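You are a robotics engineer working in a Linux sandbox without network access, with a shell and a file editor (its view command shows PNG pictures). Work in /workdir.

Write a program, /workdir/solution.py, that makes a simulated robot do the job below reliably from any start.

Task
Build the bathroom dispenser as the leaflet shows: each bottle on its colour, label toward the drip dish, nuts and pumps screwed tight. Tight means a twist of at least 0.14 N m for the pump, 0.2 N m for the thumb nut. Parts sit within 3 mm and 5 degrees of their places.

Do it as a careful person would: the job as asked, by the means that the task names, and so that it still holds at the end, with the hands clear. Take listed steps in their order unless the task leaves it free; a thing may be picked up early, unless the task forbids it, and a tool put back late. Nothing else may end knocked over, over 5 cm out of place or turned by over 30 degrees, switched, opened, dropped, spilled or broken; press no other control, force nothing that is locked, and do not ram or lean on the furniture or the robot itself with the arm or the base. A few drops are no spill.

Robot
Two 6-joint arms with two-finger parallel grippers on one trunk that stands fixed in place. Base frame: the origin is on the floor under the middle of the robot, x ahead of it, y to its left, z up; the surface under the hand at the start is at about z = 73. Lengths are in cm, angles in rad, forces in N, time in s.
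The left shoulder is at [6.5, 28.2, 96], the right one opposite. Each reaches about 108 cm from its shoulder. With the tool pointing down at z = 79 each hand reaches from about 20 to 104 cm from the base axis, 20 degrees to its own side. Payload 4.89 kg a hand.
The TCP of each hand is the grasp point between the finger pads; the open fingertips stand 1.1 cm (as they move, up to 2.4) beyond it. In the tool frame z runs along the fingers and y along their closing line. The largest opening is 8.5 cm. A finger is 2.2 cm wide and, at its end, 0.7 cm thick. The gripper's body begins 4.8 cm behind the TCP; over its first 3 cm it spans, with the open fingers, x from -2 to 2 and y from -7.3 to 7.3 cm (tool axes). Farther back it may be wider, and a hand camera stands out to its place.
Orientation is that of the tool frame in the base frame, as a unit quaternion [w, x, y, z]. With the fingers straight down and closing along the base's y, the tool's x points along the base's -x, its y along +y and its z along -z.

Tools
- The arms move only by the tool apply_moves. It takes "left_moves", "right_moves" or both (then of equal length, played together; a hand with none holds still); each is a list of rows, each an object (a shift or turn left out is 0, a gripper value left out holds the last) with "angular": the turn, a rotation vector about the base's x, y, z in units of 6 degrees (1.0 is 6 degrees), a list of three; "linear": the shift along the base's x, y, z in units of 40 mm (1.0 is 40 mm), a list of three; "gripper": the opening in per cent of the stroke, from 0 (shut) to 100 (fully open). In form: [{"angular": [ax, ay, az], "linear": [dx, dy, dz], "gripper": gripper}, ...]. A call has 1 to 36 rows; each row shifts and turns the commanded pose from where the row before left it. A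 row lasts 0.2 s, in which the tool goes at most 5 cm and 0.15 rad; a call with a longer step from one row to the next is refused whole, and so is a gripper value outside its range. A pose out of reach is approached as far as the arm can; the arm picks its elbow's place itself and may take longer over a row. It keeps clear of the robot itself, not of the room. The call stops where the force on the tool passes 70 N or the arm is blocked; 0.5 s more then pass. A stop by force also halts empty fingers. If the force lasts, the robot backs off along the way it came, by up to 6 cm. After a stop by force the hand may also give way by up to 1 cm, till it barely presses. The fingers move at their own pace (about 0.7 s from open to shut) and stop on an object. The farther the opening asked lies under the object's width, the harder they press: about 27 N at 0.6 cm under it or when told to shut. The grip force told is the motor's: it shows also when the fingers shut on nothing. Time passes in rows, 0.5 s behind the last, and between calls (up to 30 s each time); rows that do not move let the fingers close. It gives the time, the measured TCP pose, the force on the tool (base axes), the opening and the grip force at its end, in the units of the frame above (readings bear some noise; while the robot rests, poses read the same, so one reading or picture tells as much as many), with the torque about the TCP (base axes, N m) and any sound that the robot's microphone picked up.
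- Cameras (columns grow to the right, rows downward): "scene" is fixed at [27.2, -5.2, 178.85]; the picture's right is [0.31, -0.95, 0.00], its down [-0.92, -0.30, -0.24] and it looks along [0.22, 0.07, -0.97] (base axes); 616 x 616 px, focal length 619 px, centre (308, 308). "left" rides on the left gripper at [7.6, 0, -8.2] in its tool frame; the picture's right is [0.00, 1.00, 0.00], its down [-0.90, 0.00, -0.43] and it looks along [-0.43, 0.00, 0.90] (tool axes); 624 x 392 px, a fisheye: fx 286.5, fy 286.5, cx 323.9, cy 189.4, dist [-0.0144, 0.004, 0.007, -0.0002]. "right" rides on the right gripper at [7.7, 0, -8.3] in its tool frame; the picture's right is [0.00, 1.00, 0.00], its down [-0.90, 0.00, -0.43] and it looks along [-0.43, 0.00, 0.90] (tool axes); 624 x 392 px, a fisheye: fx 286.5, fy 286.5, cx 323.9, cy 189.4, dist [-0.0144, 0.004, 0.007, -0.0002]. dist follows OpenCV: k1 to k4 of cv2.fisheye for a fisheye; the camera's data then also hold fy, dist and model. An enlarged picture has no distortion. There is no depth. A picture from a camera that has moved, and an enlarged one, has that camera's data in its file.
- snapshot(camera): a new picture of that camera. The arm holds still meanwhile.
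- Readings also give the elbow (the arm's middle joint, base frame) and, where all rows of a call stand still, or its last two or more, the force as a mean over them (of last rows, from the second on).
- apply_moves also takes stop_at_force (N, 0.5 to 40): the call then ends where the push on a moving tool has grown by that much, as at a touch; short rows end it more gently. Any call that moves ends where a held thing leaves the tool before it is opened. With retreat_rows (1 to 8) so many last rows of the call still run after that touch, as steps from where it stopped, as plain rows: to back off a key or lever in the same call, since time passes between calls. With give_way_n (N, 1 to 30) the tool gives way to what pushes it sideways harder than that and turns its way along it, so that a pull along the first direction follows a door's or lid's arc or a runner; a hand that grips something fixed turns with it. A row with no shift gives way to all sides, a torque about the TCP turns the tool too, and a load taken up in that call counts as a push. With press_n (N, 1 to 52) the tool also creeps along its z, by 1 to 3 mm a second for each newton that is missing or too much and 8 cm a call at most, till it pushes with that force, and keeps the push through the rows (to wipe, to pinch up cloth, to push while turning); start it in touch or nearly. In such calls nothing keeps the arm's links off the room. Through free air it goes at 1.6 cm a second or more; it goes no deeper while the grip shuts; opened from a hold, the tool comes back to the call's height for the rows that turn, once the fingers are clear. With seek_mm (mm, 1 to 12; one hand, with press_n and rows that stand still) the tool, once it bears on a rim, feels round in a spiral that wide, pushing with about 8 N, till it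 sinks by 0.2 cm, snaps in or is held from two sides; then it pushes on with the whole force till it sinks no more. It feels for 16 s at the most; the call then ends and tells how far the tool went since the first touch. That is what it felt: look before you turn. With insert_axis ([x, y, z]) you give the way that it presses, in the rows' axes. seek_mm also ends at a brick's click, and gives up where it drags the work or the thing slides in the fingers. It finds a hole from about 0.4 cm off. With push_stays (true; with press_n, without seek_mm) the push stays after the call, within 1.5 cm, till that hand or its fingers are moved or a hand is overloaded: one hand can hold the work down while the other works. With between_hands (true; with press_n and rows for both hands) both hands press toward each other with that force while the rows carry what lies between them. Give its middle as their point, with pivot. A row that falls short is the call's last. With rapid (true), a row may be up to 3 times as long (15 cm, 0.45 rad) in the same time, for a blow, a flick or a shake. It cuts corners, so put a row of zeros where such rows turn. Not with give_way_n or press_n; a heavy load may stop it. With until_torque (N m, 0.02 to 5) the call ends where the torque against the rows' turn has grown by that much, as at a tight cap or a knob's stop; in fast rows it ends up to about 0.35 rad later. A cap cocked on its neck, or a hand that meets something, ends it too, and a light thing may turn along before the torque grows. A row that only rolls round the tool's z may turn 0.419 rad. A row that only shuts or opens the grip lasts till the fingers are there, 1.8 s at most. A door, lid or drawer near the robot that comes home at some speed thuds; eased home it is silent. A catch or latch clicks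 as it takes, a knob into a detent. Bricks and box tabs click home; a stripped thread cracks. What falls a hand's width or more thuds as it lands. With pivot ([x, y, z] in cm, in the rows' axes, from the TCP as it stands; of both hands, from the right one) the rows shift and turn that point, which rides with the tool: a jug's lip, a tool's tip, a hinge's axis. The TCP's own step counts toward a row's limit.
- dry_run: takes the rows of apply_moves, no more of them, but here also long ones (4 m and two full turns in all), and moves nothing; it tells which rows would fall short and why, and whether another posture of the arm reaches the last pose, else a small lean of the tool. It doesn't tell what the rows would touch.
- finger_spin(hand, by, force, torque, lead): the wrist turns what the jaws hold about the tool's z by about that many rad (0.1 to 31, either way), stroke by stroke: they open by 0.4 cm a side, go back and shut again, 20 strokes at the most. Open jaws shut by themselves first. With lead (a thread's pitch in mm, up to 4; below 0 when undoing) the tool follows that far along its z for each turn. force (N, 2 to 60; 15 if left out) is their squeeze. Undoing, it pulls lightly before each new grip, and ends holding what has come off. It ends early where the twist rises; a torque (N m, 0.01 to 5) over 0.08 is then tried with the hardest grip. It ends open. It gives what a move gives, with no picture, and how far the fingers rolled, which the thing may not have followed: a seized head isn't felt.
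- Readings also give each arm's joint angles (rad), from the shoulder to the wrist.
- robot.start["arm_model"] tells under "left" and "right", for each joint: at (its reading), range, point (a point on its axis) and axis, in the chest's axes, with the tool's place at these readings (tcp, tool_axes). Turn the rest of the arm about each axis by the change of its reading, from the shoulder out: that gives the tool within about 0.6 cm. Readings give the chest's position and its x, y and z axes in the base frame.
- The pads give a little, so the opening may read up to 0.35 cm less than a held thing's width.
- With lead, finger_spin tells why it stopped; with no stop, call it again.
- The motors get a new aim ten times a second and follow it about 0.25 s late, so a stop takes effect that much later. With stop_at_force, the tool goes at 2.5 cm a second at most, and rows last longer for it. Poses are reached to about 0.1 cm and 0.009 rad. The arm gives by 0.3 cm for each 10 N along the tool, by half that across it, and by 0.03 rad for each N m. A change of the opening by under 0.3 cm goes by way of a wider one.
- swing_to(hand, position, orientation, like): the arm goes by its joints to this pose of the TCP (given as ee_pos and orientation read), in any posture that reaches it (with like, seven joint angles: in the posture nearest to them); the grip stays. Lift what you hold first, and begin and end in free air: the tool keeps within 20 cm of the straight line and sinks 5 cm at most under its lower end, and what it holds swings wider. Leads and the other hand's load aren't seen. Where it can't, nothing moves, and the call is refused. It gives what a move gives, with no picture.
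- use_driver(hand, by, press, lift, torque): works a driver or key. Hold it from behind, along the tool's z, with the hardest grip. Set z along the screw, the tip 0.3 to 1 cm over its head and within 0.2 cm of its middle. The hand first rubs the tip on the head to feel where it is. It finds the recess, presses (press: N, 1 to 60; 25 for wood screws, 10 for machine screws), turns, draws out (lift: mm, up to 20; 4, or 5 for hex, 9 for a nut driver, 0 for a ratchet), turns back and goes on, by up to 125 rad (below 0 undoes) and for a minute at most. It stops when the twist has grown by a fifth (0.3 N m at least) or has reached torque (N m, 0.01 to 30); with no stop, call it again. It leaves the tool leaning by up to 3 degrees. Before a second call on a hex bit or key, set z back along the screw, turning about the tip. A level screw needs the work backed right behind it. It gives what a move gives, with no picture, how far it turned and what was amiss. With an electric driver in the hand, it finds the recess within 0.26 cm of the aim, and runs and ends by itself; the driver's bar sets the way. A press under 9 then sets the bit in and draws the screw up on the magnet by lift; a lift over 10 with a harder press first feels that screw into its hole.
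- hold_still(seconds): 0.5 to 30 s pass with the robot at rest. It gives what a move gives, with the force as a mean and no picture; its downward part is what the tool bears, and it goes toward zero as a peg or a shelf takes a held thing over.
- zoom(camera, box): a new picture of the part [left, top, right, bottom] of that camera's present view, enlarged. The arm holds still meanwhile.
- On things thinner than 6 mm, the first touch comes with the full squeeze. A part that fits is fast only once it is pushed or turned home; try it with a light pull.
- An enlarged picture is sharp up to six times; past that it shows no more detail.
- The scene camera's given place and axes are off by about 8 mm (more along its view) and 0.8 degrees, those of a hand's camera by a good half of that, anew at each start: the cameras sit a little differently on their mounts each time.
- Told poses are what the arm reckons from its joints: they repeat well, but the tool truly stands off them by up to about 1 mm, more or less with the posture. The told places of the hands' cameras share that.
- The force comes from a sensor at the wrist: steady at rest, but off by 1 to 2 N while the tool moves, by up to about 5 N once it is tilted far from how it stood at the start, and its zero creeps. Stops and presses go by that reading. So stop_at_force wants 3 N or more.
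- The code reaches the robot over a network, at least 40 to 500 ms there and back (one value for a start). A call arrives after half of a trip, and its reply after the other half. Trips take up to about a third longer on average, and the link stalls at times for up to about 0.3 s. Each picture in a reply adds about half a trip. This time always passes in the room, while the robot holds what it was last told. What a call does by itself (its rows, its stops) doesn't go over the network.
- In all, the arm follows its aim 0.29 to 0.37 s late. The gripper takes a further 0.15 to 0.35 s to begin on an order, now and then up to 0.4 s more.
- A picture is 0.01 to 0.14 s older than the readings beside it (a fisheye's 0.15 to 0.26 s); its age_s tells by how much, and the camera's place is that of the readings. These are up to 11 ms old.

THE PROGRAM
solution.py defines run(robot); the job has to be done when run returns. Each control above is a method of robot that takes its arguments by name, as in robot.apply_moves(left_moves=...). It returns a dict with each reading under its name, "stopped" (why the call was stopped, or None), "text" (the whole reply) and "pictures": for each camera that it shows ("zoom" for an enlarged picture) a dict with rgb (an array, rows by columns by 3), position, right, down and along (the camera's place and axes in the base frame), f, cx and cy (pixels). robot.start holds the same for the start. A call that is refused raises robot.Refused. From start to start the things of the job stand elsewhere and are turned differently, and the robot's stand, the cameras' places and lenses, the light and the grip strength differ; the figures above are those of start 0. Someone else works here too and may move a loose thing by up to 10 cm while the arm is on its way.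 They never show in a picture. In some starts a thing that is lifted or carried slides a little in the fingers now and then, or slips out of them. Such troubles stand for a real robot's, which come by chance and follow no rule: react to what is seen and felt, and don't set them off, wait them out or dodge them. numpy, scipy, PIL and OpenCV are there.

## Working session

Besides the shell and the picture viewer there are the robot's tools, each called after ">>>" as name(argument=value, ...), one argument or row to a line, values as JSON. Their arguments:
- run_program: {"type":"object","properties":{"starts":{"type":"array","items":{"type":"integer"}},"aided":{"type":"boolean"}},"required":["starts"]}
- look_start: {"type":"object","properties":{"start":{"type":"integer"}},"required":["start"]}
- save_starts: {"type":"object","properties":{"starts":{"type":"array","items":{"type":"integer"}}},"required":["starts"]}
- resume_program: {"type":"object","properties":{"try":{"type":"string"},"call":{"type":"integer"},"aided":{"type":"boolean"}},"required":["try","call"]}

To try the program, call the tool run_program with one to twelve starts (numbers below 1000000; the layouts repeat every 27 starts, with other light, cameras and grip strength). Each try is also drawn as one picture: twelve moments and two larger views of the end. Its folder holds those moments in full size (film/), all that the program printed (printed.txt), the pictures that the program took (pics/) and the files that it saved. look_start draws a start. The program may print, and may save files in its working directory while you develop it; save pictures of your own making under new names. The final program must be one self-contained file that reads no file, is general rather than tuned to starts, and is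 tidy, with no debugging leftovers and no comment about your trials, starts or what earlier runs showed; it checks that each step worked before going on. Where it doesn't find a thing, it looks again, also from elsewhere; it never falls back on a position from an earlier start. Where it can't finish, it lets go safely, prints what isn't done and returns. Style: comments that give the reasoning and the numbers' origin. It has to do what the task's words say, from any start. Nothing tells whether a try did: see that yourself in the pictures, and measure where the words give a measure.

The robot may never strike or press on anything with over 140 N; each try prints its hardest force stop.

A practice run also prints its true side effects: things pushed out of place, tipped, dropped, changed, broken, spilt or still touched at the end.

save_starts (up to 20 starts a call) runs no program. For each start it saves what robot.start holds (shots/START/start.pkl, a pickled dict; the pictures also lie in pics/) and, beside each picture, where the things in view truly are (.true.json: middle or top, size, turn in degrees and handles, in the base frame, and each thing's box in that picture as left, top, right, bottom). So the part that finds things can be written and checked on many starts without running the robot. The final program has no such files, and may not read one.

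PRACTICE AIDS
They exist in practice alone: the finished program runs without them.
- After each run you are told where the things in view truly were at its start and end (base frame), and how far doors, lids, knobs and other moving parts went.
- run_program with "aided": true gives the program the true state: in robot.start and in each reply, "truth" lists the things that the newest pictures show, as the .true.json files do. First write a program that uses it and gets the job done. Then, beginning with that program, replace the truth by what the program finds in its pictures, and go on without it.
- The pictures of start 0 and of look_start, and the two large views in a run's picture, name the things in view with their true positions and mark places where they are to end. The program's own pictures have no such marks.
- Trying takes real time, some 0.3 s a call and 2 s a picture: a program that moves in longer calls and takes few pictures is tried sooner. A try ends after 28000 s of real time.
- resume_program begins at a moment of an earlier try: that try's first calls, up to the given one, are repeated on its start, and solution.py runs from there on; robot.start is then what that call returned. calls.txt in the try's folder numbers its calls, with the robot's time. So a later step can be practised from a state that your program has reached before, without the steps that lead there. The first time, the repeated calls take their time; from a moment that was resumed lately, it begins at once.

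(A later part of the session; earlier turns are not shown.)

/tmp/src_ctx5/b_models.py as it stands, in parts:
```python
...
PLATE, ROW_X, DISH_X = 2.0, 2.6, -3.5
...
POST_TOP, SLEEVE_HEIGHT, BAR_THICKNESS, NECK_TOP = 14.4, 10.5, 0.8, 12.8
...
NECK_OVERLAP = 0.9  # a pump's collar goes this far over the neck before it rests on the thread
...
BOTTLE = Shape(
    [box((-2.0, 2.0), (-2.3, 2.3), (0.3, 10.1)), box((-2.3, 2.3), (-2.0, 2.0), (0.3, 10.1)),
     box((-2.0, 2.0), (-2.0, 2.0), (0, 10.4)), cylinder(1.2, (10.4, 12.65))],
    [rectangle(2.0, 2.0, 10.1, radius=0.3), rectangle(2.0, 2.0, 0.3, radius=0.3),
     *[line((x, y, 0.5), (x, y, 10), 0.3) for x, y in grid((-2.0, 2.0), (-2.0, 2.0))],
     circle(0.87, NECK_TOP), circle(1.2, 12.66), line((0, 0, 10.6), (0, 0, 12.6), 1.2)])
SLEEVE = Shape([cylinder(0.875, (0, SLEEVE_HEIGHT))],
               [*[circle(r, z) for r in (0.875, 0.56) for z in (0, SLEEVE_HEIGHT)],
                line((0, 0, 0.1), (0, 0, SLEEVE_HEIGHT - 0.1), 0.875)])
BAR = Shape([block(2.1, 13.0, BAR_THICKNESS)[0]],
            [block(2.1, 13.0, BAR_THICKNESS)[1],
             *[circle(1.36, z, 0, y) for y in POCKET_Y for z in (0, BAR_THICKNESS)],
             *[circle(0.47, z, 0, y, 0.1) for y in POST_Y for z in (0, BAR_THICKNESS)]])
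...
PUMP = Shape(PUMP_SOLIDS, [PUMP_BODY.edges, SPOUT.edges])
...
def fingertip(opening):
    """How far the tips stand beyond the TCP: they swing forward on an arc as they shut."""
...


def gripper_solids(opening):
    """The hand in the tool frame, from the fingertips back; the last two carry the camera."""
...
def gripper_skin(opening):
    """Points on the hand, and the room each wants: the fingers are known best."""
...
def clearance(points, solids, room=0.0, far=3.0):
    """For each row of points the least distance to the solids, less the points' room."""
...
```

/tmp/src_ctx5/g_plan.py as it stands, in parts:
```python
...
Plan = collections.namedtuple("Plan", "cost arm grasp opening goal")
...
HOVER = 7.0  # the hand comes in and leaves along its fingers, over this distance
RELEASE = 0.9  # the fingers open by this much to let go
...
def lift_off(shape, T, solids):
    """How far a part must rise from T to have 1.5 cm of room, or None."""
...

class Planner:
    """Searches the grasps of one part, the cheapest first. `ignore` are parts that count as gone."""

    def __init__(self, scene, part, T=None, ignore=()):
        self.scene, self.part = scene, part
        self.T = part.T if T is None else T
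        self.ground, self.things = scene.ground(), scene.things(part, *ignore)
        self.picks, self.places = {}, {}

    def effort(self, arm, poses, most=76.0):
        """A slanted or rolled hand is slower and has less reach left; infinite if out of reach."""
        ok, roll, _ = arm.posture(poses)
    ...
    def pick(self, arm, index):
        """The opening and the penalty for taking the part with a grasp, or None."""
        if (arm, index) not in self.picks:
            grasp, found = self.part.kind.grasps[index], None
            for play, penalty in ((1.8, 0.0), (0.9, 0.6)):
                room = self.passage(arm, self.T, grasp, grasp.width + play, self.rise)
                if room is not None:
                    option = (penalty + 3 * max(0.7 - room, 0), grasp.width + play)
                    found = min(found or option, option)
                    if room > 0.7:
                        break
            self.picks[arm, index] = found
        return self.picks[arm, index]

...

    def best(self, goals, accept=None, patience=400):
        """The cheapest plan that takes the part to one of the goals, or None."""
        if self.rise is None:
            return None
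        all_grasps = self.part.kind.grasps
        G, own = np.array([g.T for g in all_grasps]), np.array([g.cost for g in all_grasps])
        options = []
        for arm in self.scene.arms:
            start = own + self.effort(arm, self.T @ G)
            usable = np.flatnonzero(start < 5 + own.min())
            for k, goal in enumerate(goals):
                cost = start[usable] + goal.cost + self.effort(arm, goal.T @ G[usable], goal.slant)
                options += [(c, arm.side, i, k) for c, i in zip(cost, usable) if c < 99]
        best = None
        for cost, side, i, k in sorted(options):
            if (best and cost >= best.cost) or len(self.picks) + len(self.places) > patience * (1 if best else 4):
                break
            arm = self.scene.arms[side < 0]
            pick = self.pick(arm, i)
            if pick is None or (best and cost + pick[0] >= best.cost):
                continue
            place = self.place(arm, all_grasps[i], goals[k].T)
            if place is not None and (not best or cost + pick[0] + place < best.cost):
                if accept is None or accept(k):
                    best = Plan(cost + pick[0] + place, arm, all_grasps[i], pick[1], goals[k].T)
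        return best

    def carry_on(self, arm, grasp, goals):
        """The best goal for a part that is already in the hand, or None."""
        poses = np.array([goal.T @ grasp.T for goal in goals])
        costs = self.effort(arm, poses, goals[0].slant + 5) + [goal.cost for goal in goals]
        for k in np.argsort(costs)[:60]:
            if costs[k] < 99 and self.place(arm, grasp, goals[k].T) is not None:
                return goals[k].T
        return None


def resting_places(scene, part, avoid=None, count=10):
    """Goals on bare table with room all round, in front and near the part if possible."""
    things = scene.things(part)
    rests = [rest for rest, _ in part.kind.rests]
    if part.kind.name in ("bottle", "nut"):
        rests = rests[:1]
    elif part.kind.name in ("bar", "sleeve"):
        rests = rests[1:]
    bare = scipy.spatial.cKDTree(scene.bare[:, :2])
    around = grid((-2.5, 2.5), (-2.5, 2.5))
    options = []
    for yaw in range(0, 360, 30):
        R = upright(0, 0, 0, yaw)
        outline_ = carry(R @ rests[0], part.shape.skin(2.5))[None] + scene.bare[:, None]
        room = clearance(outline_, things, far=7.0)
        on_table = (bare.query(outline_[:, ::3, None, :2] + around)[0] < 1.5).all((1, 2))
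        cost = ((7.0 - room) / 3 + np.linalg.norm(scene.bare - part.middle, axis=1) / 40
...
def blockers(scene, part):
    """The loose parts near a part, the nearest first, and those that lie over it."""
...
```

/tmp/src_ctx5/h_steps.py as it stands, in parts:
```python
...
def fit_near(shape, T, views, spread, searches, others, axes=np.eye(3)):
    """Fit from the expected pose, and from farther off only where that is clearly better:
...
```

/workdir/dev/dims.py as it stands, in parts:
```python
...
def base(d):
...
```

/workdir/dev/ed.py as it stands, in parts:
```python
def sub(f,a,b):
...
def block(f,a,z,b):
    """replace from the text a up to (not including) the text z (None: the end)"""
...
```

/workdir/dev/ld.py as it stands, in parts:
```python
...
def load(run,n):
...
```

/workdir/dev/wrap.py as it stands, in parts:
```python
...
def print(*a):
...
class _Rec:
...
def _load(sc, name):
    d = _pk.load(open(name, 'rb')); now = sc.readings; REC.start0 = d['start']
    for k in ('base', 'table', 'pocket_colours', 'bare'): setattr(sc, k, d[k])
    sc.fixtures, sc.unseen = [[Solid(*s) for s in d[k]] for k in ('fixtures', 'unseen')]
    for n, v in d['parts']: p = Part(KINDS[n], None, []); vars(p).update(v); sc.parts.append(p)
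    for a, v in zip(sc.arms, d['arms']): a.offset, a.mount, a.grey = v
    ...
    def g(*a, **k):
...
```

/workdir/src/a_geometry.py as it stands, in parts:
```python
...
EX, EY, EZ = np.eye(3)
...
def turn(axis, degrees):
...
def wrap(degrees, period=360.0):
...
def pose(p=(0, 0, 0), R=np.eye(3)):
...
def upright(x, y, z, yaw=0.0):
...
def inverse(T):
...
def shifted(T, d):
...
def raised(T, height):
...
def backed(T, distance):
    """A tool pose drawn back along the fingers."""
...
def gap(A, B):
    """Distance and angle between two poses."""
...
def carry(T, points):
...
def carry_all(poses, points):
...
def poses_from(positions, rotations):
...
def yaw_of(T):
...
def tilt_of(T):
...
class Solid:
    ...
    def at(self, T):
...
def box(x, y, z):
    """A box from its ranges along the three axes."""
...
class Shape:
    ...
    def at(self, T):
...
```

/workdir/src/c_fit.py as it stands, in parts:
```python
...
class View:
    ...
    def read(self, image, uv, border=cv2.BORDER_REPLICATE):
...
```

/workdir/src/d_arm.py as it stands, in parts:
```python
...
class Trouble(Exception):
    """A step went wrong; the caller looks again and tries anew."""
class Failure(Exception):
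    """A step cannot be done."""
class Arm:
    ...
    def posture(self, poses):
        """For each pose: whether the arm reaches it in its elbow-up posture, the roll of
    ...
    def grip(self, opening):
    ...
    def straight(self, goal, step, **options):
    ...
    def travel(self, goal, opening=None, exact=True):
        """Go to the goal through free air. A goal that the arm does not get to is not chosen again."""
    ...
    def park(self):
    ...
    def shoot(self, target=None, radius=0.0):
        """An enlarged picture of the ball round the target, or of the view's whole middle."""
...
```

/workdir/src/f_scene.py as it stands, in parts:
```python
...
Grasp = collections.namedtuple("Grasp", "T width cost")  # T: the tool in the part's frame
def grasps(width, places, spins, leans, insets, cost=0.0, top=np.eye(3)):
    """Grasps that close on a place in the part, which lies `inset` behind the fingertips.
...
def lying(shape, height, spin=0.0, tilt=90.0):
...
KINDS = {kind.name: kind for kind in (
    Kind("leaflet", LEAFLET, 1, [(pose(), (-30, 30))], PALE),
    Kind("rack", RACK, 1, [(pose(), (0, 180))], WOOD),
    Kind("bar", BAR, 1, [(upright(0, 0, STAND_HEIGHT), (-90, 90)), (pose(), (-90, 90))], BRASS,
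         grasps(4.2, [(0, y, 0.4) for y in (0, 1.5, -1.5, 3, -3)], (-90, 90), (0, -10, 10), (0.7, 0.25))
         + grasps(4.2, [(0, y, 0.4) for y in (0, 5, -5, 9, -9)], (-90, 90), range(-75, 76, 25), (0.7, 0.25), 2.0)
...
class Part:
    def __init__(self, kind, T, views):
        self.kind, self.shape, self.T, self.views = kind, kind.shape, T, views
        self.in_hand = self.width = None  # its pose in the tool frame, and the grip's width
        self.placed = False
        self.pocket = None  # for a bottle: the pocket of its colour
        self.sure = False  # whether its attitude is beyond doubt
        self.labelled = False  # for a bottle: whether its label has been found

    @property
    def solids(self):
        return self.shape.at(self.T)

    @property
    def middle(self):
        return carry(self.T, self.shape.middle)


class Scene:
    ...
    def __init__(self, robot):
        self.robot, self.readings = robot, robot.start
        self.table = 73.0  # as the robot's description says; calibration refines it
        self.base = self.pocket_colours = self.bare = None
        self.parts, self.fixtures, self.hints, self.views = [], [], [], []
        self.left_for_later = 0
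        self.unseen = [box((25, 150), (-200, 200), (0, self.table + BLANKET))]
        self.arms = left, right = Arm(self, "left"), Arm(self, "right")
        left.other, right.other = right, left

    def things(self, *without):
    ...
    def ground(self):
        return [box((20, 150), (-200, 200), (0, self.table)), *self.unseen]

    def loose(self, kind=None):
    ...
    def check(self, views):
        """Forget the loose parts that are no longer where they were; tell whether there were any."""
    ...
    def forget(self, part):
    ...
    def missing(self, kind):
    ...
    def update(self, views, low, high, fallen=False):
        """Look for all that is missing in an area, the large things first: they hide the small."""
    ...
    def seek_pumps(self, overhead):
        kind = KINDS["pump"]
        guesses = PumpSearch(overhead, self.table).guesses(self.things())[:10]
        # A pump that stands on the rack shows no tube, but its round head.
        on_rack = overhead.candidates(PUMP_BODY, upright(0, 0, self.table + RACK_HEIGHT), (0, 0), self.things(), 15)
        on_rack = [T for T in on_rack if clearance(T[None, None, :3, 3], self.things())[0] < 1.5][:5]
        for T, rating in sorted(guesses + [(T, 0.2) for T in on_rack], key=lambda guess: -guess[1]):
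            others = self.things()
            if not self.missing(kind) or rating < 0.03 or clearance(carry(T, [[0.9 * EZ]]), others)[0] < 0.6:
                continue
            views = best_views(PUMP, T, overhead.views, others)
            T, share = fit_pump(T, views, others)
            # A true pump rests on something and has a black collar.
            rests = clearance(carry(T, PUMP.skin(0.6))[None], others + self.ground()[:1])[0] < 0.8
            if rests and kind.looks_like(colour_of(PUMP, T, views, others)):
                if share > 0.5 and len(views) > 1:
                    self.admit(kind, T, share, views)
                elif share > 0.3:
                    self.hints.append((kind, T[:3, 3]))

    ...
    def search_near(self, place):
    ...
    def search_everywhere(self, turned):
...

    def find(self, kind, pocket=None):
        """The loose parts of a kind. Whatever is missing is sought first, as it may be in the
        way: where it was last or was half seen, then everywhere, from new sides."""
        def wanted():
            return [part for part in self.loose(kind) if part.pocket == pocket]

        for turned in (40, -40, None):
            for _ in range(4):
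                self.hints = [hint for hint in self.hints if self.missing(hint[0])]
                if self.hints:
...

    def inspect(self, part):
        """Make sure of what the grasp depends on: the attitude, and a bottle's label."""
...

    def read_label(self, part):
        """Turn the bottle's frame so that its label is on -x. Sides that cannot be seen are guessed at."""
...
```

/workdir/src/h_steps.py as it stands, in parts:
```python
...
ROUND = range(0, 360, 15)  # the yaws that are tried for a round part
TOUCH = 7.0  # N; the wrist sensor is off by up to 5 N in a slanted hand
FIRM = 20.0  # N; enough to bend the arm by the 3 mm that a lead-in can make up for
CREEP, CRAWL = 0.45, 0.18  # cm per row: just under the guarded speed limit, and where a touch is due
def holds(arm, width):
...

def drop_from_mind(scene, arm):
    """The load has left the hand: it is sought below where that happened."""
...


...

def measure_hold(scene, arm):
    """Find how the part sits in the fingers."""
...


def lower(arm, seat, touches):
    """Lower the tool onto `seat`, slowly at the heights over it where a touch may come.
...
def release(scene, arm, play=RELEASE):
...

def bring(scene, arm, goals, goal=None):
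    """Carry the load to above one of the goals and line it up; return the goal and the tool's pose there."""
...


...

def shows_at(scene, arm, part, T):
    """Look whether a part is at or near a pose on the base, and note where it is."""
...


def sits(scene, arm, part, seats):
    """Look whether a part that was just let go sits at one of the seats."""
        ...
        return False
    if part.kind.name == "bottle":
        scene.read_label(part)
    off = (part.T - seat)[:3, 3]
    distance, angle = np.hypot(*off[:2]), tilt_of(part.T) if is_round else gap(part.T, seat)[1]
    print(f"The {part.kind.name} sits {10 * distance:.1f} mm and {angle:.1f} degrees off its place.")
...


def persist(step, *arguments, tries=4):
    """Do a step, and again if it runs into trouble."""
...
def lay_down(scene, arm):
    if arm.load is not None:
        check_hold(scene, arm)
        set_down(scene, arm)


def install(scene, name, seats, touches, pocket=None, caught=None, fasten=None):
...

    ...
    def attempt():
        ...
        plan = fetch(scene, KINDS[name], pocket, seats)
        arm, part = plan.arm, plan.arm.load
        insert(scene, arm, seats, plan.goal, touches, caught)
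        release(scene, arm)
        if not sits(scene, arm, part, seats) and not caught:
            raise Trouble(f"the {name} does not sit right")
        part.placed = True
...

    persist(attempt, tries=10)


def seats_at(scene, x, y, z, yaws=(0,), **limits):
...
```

```bash
cd /workdir && cat > /tmp/e.py <<'EOF'
import sys; sys.path.insert(0,'dev')
from ed import *
# ---- planner ----
sub('src/g_plan.py','''class Planner:''','''def hands_apart(held, taken, opening):
    """Whether a second hand can come to its grasp beside the first, and the first can then leave."""
    for still, mover, width in ((held, taken, opening), (held, taken, taken.width), (taken, held, held.width + RELEASE)):
        skin, room = gripper_skin(round(width, 1))
        points = carry_all(np.array([backed(mover.T, d) for d in (0, 1.2, 2.5, 4.5, HOVER)]), skin)
        if clearance(points, [solid.at(still.T) for solid in gripper_solids(still.width)], room).min() < 0.15:
            return False
    return True


class Planner:''')
sub('src/g_plan.py','''        self.picks, self.places = {}, {}
''','''        self.picks, self.places = {}, {}
        self.grasps = part.kind.grasps
        self.tools, self.costs = np.array([g.T for g in self.grasps]), np.array([g.cost for g in self.grasps])
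''')
sub('src/g_plan.py',"grasp, found = self.part.kind.grasps[index], None","grasp, found = self.grasps[index], None")
block('src/g_plan.py','    def best(self, goals','    def carry_on','''    def best(self, goals, patience=400):
        """The cheapest plan by which one hand takes the part to one of the goals, or None."""
        if self.rise is None:
            return None
        options = []
        for arm in self.scene.arms:
            start = self.costs + self.effort(arm, self.T @ self.tools)
            usable = np.flatnonzero(start < 5.5)
            for k, goal in enumerate(goals):
                cost = start[usable] + goal.cost + self.effort(arm, goal.T @ self.tools[usable], goal.slant)
                options += [(c, arm.side, i, k) for c, i in zip(cost, usable) if c < 99]
        best = None
        for cost, side, i, k in sorted(options):
            if (best and cost >= best.cost) or len(self.picks) + len(self.places) > patience * (1 if best else 4):
                break
            arm = self.scene.arms[side < 0]
            pick = self.pick(arm, i)
            if pick is None or (best and cost + pick[0] >= best.cost):
                continue
            place = self.place(arm, self.grasps[i], goals[k].T)
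            if place is not None and (not best or cost + pick[0] + place < best.cost):
                best = Plan(cost + pick[0] + place, arm, self.grasps[i], pick[1], goals[k].T)
        return best

    def relay(self, goals):
        """A plan to pick the part so that the other hand can take it on to a goal, or None."""
        if self.rise is None:
            return None
        options = [(cost, arm.side, i) for arm in self.scene.arms
                   for i, cost in enumerate(self.costs + self.effort(arm, self.T @ self.tools)) if cost < 99]
        plans = []
        for cost, side, i in sorted(options):
            arm, grasp = self.scene.arms[side < 0], self.grasps[i]
            # Grasps that differ little succeed or fail together.
            alike = [plan for plan in plans if plan.arm is arm and np.less(gap(plan.grasp.T, grasp.T), (1.5, 18)).all()]
            pick = None if any(plan.cost <= cost for plan in alike) else self.pick(arm, i)
            if pick and all(cost + pick[0] < plan.cost for plan in alike):
                plans = [plan for plan in plans if all(plan is not other for other in alike)]
                plans.append(Plan(cost + pick[0], arm, grasp, pick[1], None))
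            if len(plans) == 14:
                break
        return next((plan for plan in sorted(plans, key=lambda plan: plan.cost)
                     if self.carry_on(plan.arm, plan.grasp, goals) is not None
                     or self.take_over(plan.arm, plan.grasp, goals)), None)

    def take_over(self, giver, held, goals):
        """The plan for the other hand to take the part from this grasp on to a goal, and the
        part's pose meanwhile; or None."""
        taker = giver.other
        # At 130 degrees to each other the hands have room, and both can still point downward.
        apart = np.degrees(np.arccos(np.clip(self.tools[:, :3, 2] @ held.T[:3, 2], -1, 1)))
        own = self.costs + np.where(apart > 55, ((apart - 130) / 60) ** 2, np.inf)
        costs = np.array([own + goal.cost + self.effort(taker, goal.T @ self.tools, goal.slant) for goal in goals])
        meetings = 0
        for i in np.argsort(costs.min(0))[:500]:
            grasp = self.grasps[i]
            opening = grasp.width + 1.8
            if costs[:, i].min() > 99 or meetings == 6:
                break
            if hands_apart(held, grasp, opening):
                goal = next((goals[k].T for k in np.argsort(costs[:, i])[:6]
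                             if costs[k, i] < 99 and self.place(taker, grasp, goals[k].T) is not None), None)
                T = None if goal is None else self.meeting(giver, held, grasp, opening)
                meetings += goal is not None
                if T is not None:
                    return Plan(costs[:, i].min(), taker, grasp, opening, goal), T
        return None

    def meeting(self, giver, held, taken, opening):
        """A pose of the part in the air at which both arms hold it with ease, or None."""
        random, n = np.random.default_rng(0), 4000
        R = Rotation.random(n, random_state=random).as_matrix()
        places = self.scene.base[:3, 3] + random.uniform((-12, -15, 26), (4, 15, 34), (n, 3))
        poses, cost = poses_from(places - R @ held.T[:3, 3], R), 0
        hands = ((giver, held, held.width), (giver.other, taken, opening))
        for arm, grasp, _ in hands:
            tools = poses @ grasp.T
            ok, roll, _ = arm.posture(tools)
            ok &= arm.posture(tools @ pose(-(HOVER + 2) * EZ))[0]
            # Each hand should come from above and from its own side.
            cost = cost + np.where(ok, (roll / 160) ** 2 + (1 + tools[:, 2, 2]) ** 2 + arm.side * tools[:, 1, 2], np.inf)
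        for k in np.argsort(cost)[:25]:
            T = poses[k]
            if cost[k] < 99 and all(
                    arm.room([T @ grasp.T, backed(T @ grasp.T, HOVER)], width,
                             self.things + self.ground + arm.other.solids(T @ other.T)[:4]).min() > 2.5
                    for (arm, grasp, width), (_, other, _) in zip(hands, hands[::-1])):
                return T
        return None

''')
sub('src/g_plan.py','''    rests = [rest for rest, _ in part.kind.rests]
    if part.kind.name in ("bottle", "nut"):
        rests = rests[:1]
    elif part.kind.name in ("bar", "sleeve"):
        rests = rests[1:]
''','''    rests = [rest for rest, _ in part.kind.rests]
    rests = rests if part.shape is PUMP else rests[1:2] if part.shape in (BAR, SLEEVE) else rests[:1]
''')
# ---- scene ----
sub('src/f_scene.py','''        return [box((20, 150), (-200, 200), (0, self.table)), *self.unseen]
''','''        # While a part is sought, it may stand anywhere: a bottle on the base is 15 cm tall.
        return [box((20, 150), (-200, 200), (0, self.table + 15 * self.searching)), *self.unseen]
''')
sub('src/f_scene.py',"        self.left_for_later = 0\n","        self.searching, self.left_for_later = False, 0\n")
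sub('src/f_scene.py',"others + self.ground()[:1])[0] < 0.8","others + [box((20, 150), (-200, 200), (0, self.table))])[0] < 0.8")
block('src/f_scene.py','    def find(self, kind, pocket=None):','    def inspect(','''    def search(self, found):
        """Seek whatever is missing, as it may be in the way: where it was last or was half seen,
        then everywhere, from new sides. `found` tells whether what is needed now is there."""
        for turned in (40, -40, None):
            for _ in range(4):
                self.hints = [hint for hint in self.hints if self.missing(hint[0])]
                if self.hints:
                    self.search_near(self.hints.pop(0)[1])
            self.hints = []
            # What two searches did not show may lie under something, and is left for later.
            lacking = sum(self.missing(kind) for kind in KINDS.values())
            if turned is None or (found() and lacking <= self.left_for_later):
                self.left_for_later = lacking
                return
            self.search_everywhere(turned)

    def find(self, kind, pocket=None):
        """The loose parts of a kind."""
        def wanted():
            return [part for part in self.loose(kind) if part.pocket == pocket]

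        self.searching = True
        try:
            self.search(wanted)
        finally:
            self.searching = False
        if not wanted():
            raise Failure(f"no {kind.name} is to be found")
        return wanted()

''')
sub('src/f_scene.py','''    @property
    def middle(self):
        return carry(self.T, self.shape.middle)
''','''    @property
    def middle(self):
        return carry(self.T, self.shape.middle)

    @property
    def hold(self):
        return Grasp(inverse(self.in_hand), self.width, 0)
''')
# ---- steps ----
block('src/h_steps.py','def drop_from_mind(','def measure_hold(','''def has_lost(scene, arm):
    """Whether the load has left the fingers. If so, it will be sought below where that happened."""
    part = arm.load
    if part is None or holds(arm, part.width):
        return False
    T = arm.tool @ part.in_hand
    part.T, part.in_hand, arm.load = raised(T, scene.table - T[2, 3]), None, None
    scene.forget(part)
    return True


def check_hold(scene, arm):
    name = arm.load.kind.name
    if has_lost(scene, arm):
        raise Trouble(f"the {name} has left the fingers")


def seize(part, plan):
    """From the hovering place go in and shut the fingers; back out again if they miss."""
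    arm, grasp = plan.arm, plan.grasp
    tool = part.T @ grasp.T
    stopped = arm.straight(backed(tool, 3.5), 1.5) or arm.straight(tool, CREEP, stop_at_force=TOUCH)
    if not stopped or gap(arm.tool, tool)[0] < 0.25:
        arm.grip(0)
    if not holds(arm, grasp.width):
        arm.grip(plan.opening)
        arm.straight(backed(arm.tool, HOVER), 1.5)
        return False
    # The fingers centre the part between them.
    part.in_hand, part.width, arm.load = inverse(arm.tool) @ part.T, grasp.width, part
    part.in_hand[1, 3] += (inverse(grasp.T) - part.in_hand)[1] @ np.r_[(grasp.T @ (0, 0, fingertip(grasp.width), 1))]
    return True


def pick(scene, part, plan):
    arm, planned = plan.arm, part.T
    arm.other.park()
    arm.travel(backed(part.T @ plan.grasp.T, HOVER), plan.opening)
    # Things may have been moved while the arm was on its way.
    view = arm.shoot(part.middle, part.shape.radius + 3)
    if scene.check([view]) or gap(part.T, planned)[0] > 0.4:
        raise Trouble("things have moved")
    if not seize(part, plan):
        scene.forget(part)
        raise Trouble(f"the fingers missed the {part.kind.name}")
    rise = lift_off(part.shape, part.T, scene.things(part) + scene.ground()) or 12.0
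    stopped = arm.straight(raised(arm.tool, 1.5), CREEP, stop_at_force=25)
    stopped = stopped or arm.straight(raised(arm.tool, rise - 1.5), 1.5)
    check_hold(scene, arm)
    if stopped:
        release(scene, arm)
        scene.forget(part)
        raise Trouble(f"the {part.kind.name} is caught on something")


''')
block('src/h_steps.py','def bring(scene','def shows_at(','''def hand_over(scene, giver, goals):
    """Let the other hand take the load with a grasp that suits a goal; return that hand's plan."""
    part, taker = giver.load, giver.other
    for measured in (False, True):
        found = Planner(scene, part).take_over(giver, part.hold, goals)
        if found is None:
            raise Trouble(f"the {part.kind.name} sits too badly in the fingers")
        plan, T = found
        giver.travel(T @ part.hold.T)
        check_hold(scene, giver)
        if not measured:
            measure_hold(scene, giver)
    T = giver.tool @ part.in_hand
    taker.travel(backed(T @ plan.grasp.T, HOVER), plan.opening)
    check_hold(scene, giver)
    # The taker's own picture takes out the error between the arms.
    view = taker.shoot(carry(T, part.shape.middle), part.shape.radius + 3)
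    view.hand = view.hand[:-len(part.shape.solids)]
    part.T = fit_near(part.shape, T, [view], (1, 1, 1, 0.1, 0.1, 0.1), [(0, 0, 0, 0.3, 0.3, 0.3)], ())[0]
    width = part.width
    if not seize(part, plan):
        raise Trouble(f"the {taker.name} hand missed the {part.kind.name}")
    giver.load = None
    giver.grip(width + RELEASE)
    giver.straight(backed(giver.tool, HOVER), 1.0)
    check_hold(scene, taker)
    giver.park()
    return plan


def bring(scene, arm, goals, goal=None):
    """Carry the load to above one of the goals and line it up, in the other hand if need be.
    Return the hand, the goal, and the tool's pose there."""
    part, measured = arm.load, False
    arm.other.park()
    for _ in range(6):
        planner = Planner(scene, part)
        if goal is None or planner.place(arm, part.hold, goal) is None:
            goal = planner.carry_on(arm, part.hold, goals)
        if goal is None:
            plan = hand_over(scene, arm, goals)
            arm, goal, measured = plan.arm, plan.goal, False
            continue
        arm.travel(raised(goal @ part.hold.T, lift_off(part.shape, goal, planner.things + planner.ground)))
        check_hold(scene, arm)
        if measured:
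            return arm, goal, goal @ part.hold.T
        measure_hold(scene, arm)
        measured = True
    raise Trouble(f"the {part.kind.name} sits badly in either hand")


def set_down(scene, arm, goals=None, goal=None):
    """Put the load on the table and see how it has come to rest."""
    part = arm.load
    arm, _, seat = bring(scene, arm, goals or resting_places(scene, part), goal)
    lower(arm, seat, ())
    release(scene, arm)
    part.sure = False  # it may roll, as a pump does till its spout touches
    scene.inspect(part)


def move_aside(scene, part, avoid):
    """Take a part to a free place on the table; False if no grasp does that."""
    scene.inspect(part)
    goals, planner = resting_places(scene, part, avoid), Planner(scene, part)
    plan = planner.best(goals, patience=1500) or planner.relay(goals)
    if plan:
        pick(scene, part, plan)
        set_down(scene, plan.arm, goals, plan.goal)
    return bool(plan)


def plan_for(scene, part, goals):
    """The best plan for one hand alone. A bar or a sleeve is the same either way up."""
    plans = [(Planner(scene, part).best(goals), part.T)]
    if part.shape in (BAR, SLEEVE) and tilt_of(part.T) > 45:
        T = part.T @ part.shape.turned(turn(EY, 180))
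        plans.append((Planner(scene, part, T).best(goals), T))
    plan, part.T = min(plans, key=lambda pair: (pair[0].cost if pair[0] else np.inf, tilt_of(pair[1])))
    return plan


def fetch(scene, kind, pocket, goals):
    """Get a part into a hand from which it can reach one of the goals; return the plan.
    Other parts may have to be moved aside first."""
    for _ in range(4):
        parts = scene.find(kind, pocket)
        for part in parts:
            scene.inspect(part)
        near, over = zip(*[blockers(scene, part) for part in parts])
        free = [part for part, covers in zip(parts, over) if not covers]
        for planning in (plan_for, lambda scene, part, goals: Planner(scene, part).relay(goals)):
            plans = [(plan, part) for part in free if (plan := planning(scene, part, goals))]
            if plans:
                plan, part = min(plans, key=lambda pair: pair[0].cost)
                pick(scene, part, plan)
                return plan
        if not any(move_aside(scene, other, part.middle)
                   for part, others, covers in zip(parts, near, over) for other in covers + others):
            raise Failure(f"there is no way to take hold of the {kind.name}")
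    raise Trouble(f"the {kind.name} is still not in a hand")


def insert(scene, arm, goals, goal, touches, caught):
    """Lower the load into its place and return the hand that did. If it stops short, measure
    anew and feel round a little."""
    part = arm.load
    for miss in ((0, 0), (0, 0), (0.12, 0), (-0.12, 0), (0, 0.12), (0, -0.12)):
        arm, goal, seat = bring(scene, arm, goals, goal)
        above = arm.tool
        left = lower(arm, shifted(seat, (*miss, 0)), touches)
        # Heights are known to about 0.15 cm, and the lowest thing to stop on is 0.35 cm high.
        if 0.3 <= left < min(touches) - 0.15:  # it is in, and only rubs
            arm.straight(raised(arm.tool, -left - 0.2), CRAWL, stop_at_force=FIRM)
            left = arm.tool[2, 3] - seat[2, 3]
        check_hold(scene, arm)
        if left < 0.3 and (caught is None or caught(arm)):
            return arm
        print(f"The {part.kind.name} did not go home ({left:.1f} cm short); lifting it to try again.")
        arm.straight(raised(arm.tool, above[2, 3] - arm.tool[2, 3]), 1.0)
    raise Trouble(f"the {part.kind.name} does not go in")


''')
sub('src/h_steps.py','''    if part.kind.name == "bottle":
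        scene.read_label(part)
    off = (part.T - seat)[:3, 3]
''','''    if part.shape is BOTTLE:
        T = part.T
        scene.read_label(part)
        part.T = T @ upright(0, 0, 0, 90 * round((yaw_of(part.T) - yaw_of(T)) / 90))
    off = (part.T - seat)[:3, 3]
''')
sub('src/h_steps.py','''    if arm.load is not None:
        check_hold(scene, arm)
        set_down(scene, arm)
''','''    if not has_lost(scene, arm) and arm.load is not None:
        set_down(scene, arm)
''')
sub('src/h_steps.py','''        arm, part = plan.arm, plan.arm.load
        insert(scene, arm, seats, plan.goal, touches, caught)
        release(scene, arm)
        if not sits(scene, arm, part, seats) and not caught:
            raise''','''        part = plan.arm.load
        arm = insert(scene, plan.arm, seats, plan.goal, touches, caught)
        release(scene, arm)
        if not sits(scene, arm, part, seats) and not caught:
            part.sure = False
            raise''')
sub('src/h_steps.py',"    persist(attempt, tries=10)\n","    persist(attempt, tries=12)\n    for arm in scene.arms:\n        arm.barred = []\n")
t=open('dev/wrap.py').read()
t=t.replace("p = Part(KINDS[n], None, []); vars(p).update(v);","p = Part(KINDS[n], None, []); p.sure = p.labelled = v.get('known'); p.sure |= n != 'pump'; vars(p).update(v);".replace("v.get('known')","bool(v.get('known'))"))
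open('dev/wrap.py','w').write(t)
EOF
python3 /tmp/e.py; python3 dev/build.py wrap.py; cat > /tmp/t.py <<'EOF'
import sys,time; sys.path.insert(0,'dev')
from ld import *
globals().update(G); np.set_printoptions(precision=2,suppress=True,linewidth=200)
print({k.name:len(k.grasps) for k in KINDS.values()})
def show(sc,part,goals):
    t=time.time(); d=plan_for(sc,part,goals); t1=time.time()
    if d: print(part.kind.name,'direct',d.arm.name,round(d.cost,1),'%.0fs'%(t1-t)); return
    P=Planner(sc,part); p=P.relay(goals); t2=time.time()
    if not p: print(part.kind.name,'NO relay %.0f %.0fs'%(t1-t,t2-t1)); return
    f=P.take_over(p.arm,p.grasp,goals)
    if not f: print(part.kind.name,'relay direct',p.cost); return
    q,T=f; A,B=T@p.grasp.T,T@q.grasp.T
    print(part.kind.name,'relay',p.arm.name,round(p.cost,1),round(q.cost,1),p.grasp.width,'at',A[:3,3],'z',A[:3,2],B[:3,2],'%.0f %.0fs'%(t1-t,t2-t1))
sc=load('runs/024_start20',448); part=sc.loose()[0]
show(sc,part,seats_at(sc, ROW_X, -6, PLATE + NECK_TOP - NECK_OVERLAP, ROUND))
sc=load('runs/024_start9',43)
def test(name,goals,rests,place):
    part=sc.loose(KINDS[name])[0]; keep=part.T
    for rest in rests:
        for yaw in (20,130):
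            part.T=upright(*(sc.base[:3,3]+place),yaw)@rest; show(sc,part,goals)
    part.T=keep
print([(p.kind.name,(p.T[:2,3]-sc.base[:2,3]).round()) for p in sc.parts])
for p in sc.loose(): 
    if p.T[1,3]>sc.base[1,3]+15: p.T=shifted(p.T,(0,30,0))
test('dish',seats_at(sc, DISH_X, 0, PLATE, (0, 180)),[r for r,_ in KINDS['dish'].rests[1:]],(-3,27,0))
test('nut',seats_at(sc, ROW_X, 11.6, 14.05, ROUND, slant=8),[r for r,_ in KINDS['nut'].rests[1:]],(-3,27,0))
test('bottle',seats_at(sc, ROW_X, 0, PLATE),[lying(BOTTLE,2.3,0),lying(BOTTLE,2.3,90)],(-3,27,0))
test('sleeve',seats_at(sc, ROW_X, 11.6, PLATE,ROUND),[lying(SLEEVE,.875)],(-3,27,0))
EOF
python3 /tmp/t.py
```

```text
2493 lines
{'leaflet': 0, 'rack': 0, 'bar': 360, 'bottle': 468, 'sleeve': 1080, 'dish': 830, 'pump': 8820, 'nut': 2496}
pump relay right 5.9 0.4 0.52 at [  63.11   22.28  100.36] z [ 0.16  0.64 -0.75] [-0.05 -0.9  -0.43] 0 16s
[('leaflet', array([ 21.,   5.])), ('rack', array([ -1., -30.])), ('bar', array([-14.,   0.])), ('bottle', array([-2., 40.])), ('bottle', array([-16.,  31.])), ('bottle', array([-8., 24.])), ('sleeve', array([  4., -20.])), ('sleeve', array([ 11., -21.])), ('dish', array([  9.,  24.])), ('pump', array([ 18., -31.])), ('pump', array([-18., -28.])), ('pump', array([-16., -17.])), ('nut', array([ -3., -22.])), ('nut', array([-17.,  17.]))]
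dish relay left 1.6 1.0 1.8 at [ 54.89  -5.73 105.54] z [ 0.13 -0.67 -0.73] [-0.26  0.68 -0.68] 0 0s
dish relay left 1.5 1.0 1.8 at [ 54.89  -5.73 105.54] z [ 0.13 -0.67 -0.73] [-0.26  0.68 -0.68] 0 0s
dish relay left 5.1 0.3 3.6 at [ 50.69 -13.44  99.85] z [ 0.26 -0.96 -0.1 ] [-0.33  0.91 -0.23] 0 0s
dish relay left 5.0 0.1 3.6 at [46.79 -9.4  99.89] z [ 0.12 -0.93 -0.35] [-0.23  0.92 -0.33] 0 0s
nut relay left 1.5 1.7 2.65 at [ 45.38 -10.3  106.13] z [ 0.54 -0.43 -0.72] [-0.43  0.6  -0.68] 0 1s
nut relay left 1.6 1.7 2.65 at [  50.38   14.05  103.76] z [-0.52 -0.58 -0.63] [ 0.52  0.37 -0.77] 0 1s
nut relay left 2.8 0.8 2.65 at [ 44.07  -5.95 101.13] z [ 0.38 -0.92 -0.06] [-0.39  0.9  -0.2 ] 0 1s
nut relay left 2.8 0.8 2.65 at [ 46.2   -2.9  100.46] z [ 0.46 -0.87 -0.19] [-0.58  0.81 -0.04] 0 1s
bottle direct left 1.8 0s
bottle direct left 2.6 0s
bottle relay left 3.3 1.3 4.6 at [  47.99    3.59  104.25] z [ 0.1  -0.56 -0.82] [-0.04  0.64 -0.76] 0 1s
bottle relay left 3.3 1.5 4.6 at [ 55.53 -13.68 103.86] z [ 0.01 -0.6  -0.8 ] [ 0.25  0.77 -0.58] 0 2s
sleeve direct left 2.4 0s
sleeve direct left 2.9 1s
```

```bash
cd /workdir && wc -l src/*.py && ls dev runs | head -150
```

```text
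   237 src/a_geometry.py
   134 src/b_models.py
   209 src/c_fit.py
   259 src/d_arm.py
   371 src/e_find.py
   431 src/f_scene.py
   235 src/g_plan.py
   312 src/h_steps.py
   143 src/i_screw.py
    63 src/z_run.py
  2394 total
# NOTES (dev only)
Leaflet: 1 base 2 dish 3 bottles 4 sleeves 5 bar 6 nuts 7 pumps; top view shows spouts toward the dish. Pockets left->right: green, cream, orange.
27 layouts saved in shots/N (dev/m.py prints truth). Base at x 56..71,y -9..16; bar (-14,0), sleeves (+4/+11,-20.5), rack (-1,-30.5), leaflet ~(+32,-4), flask handle (-2.5,+47.8). Table z=73.
Pumps lie (head down 10 deg), or hang upright on rack edge (5,7,8,15,16,20,22,24,26), or are in the table gap (1: tilt150, 5: tilt127). Scene camera varies a lot -> use hand cameras.
apply_moves returns no pictures; zoom = 624x624 pinhole with same axes as camera. Hand camera error up to 1.2 cm along view -> self-calibrate on base (gives 0.2 mm consistency).
Dims: base 12x27x2, pockets x=2.6 pitch 6 outer 2.68 inner 2.54 top 3.3, patch 2.0; dish frame x=-3.5 outer 2.18x8.88 w .19 top 2.7; posts (2.6,+-11.6) r .38 top 14.4
bottle half 2.3 shoulder 10.4 neck r1.2 top 12.8 ri .87; label on truth -y face. pump: collar r1.62 z0..1.8, stem .45, head r1.18 z3.2..4.4, spout z4.05 len3.35, tip -8.85 r.26
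nut r1.3 h1.4, r2 1.04, r3 .9 at 1.75; sleeve r.875 ri.56 h10.5; board 12x4x.75; rack 22x4x9.4 holes r.4 pitch 7.5; bar holes R1.35 r.47
Gripper: tip 1.1 open, 2.25 at 3.4cm, 2.4 shut; pad 3.75 long; finger outer = op/2+1.25; knuckle +-7.3 open(z-3.3..-9.2), 6.6 at 3.4, 6.1 shut; box x-5.3 z-7.8..-12.2; camera x6.3..9.7 z-7.9..-11.6
dev:
acc.py
build.py
cal.py
dims.py
dims2.py
dv.py
e1.py
e2.py
e3.py
e4.py
ed.py
ev.sh
ld.py
lg.sh
lib0.py
m.py
m0.png
m1.png
m2.png
mont.py
mount0.npy
o1.py
o2.py
o3.py
pumpyaw.py
replay.py
s1.py
s2.py
s3.py
s4.py
showfit.py
sv.py
v.png
v2.png
wrap.py
zs.py

runs:
001_start0
004_start0
005_start0
006_start0
007_start0
008_start0
009_start0
010_start0
011_start0
012_start0
013_start0
014_start0
015_start0
015_start1
015_start8
016_start1
016_start22
017_start0
017_start2
018_start0
018_start2
019_start2
020_start2
021_start2
022_start0
022_start1
022_start5
022_start8
023_start0
024_start10
024_start12
024_start14
024_start18
024_start20
024_start24
024_start26
024_start3
024_start6
024_start9
```

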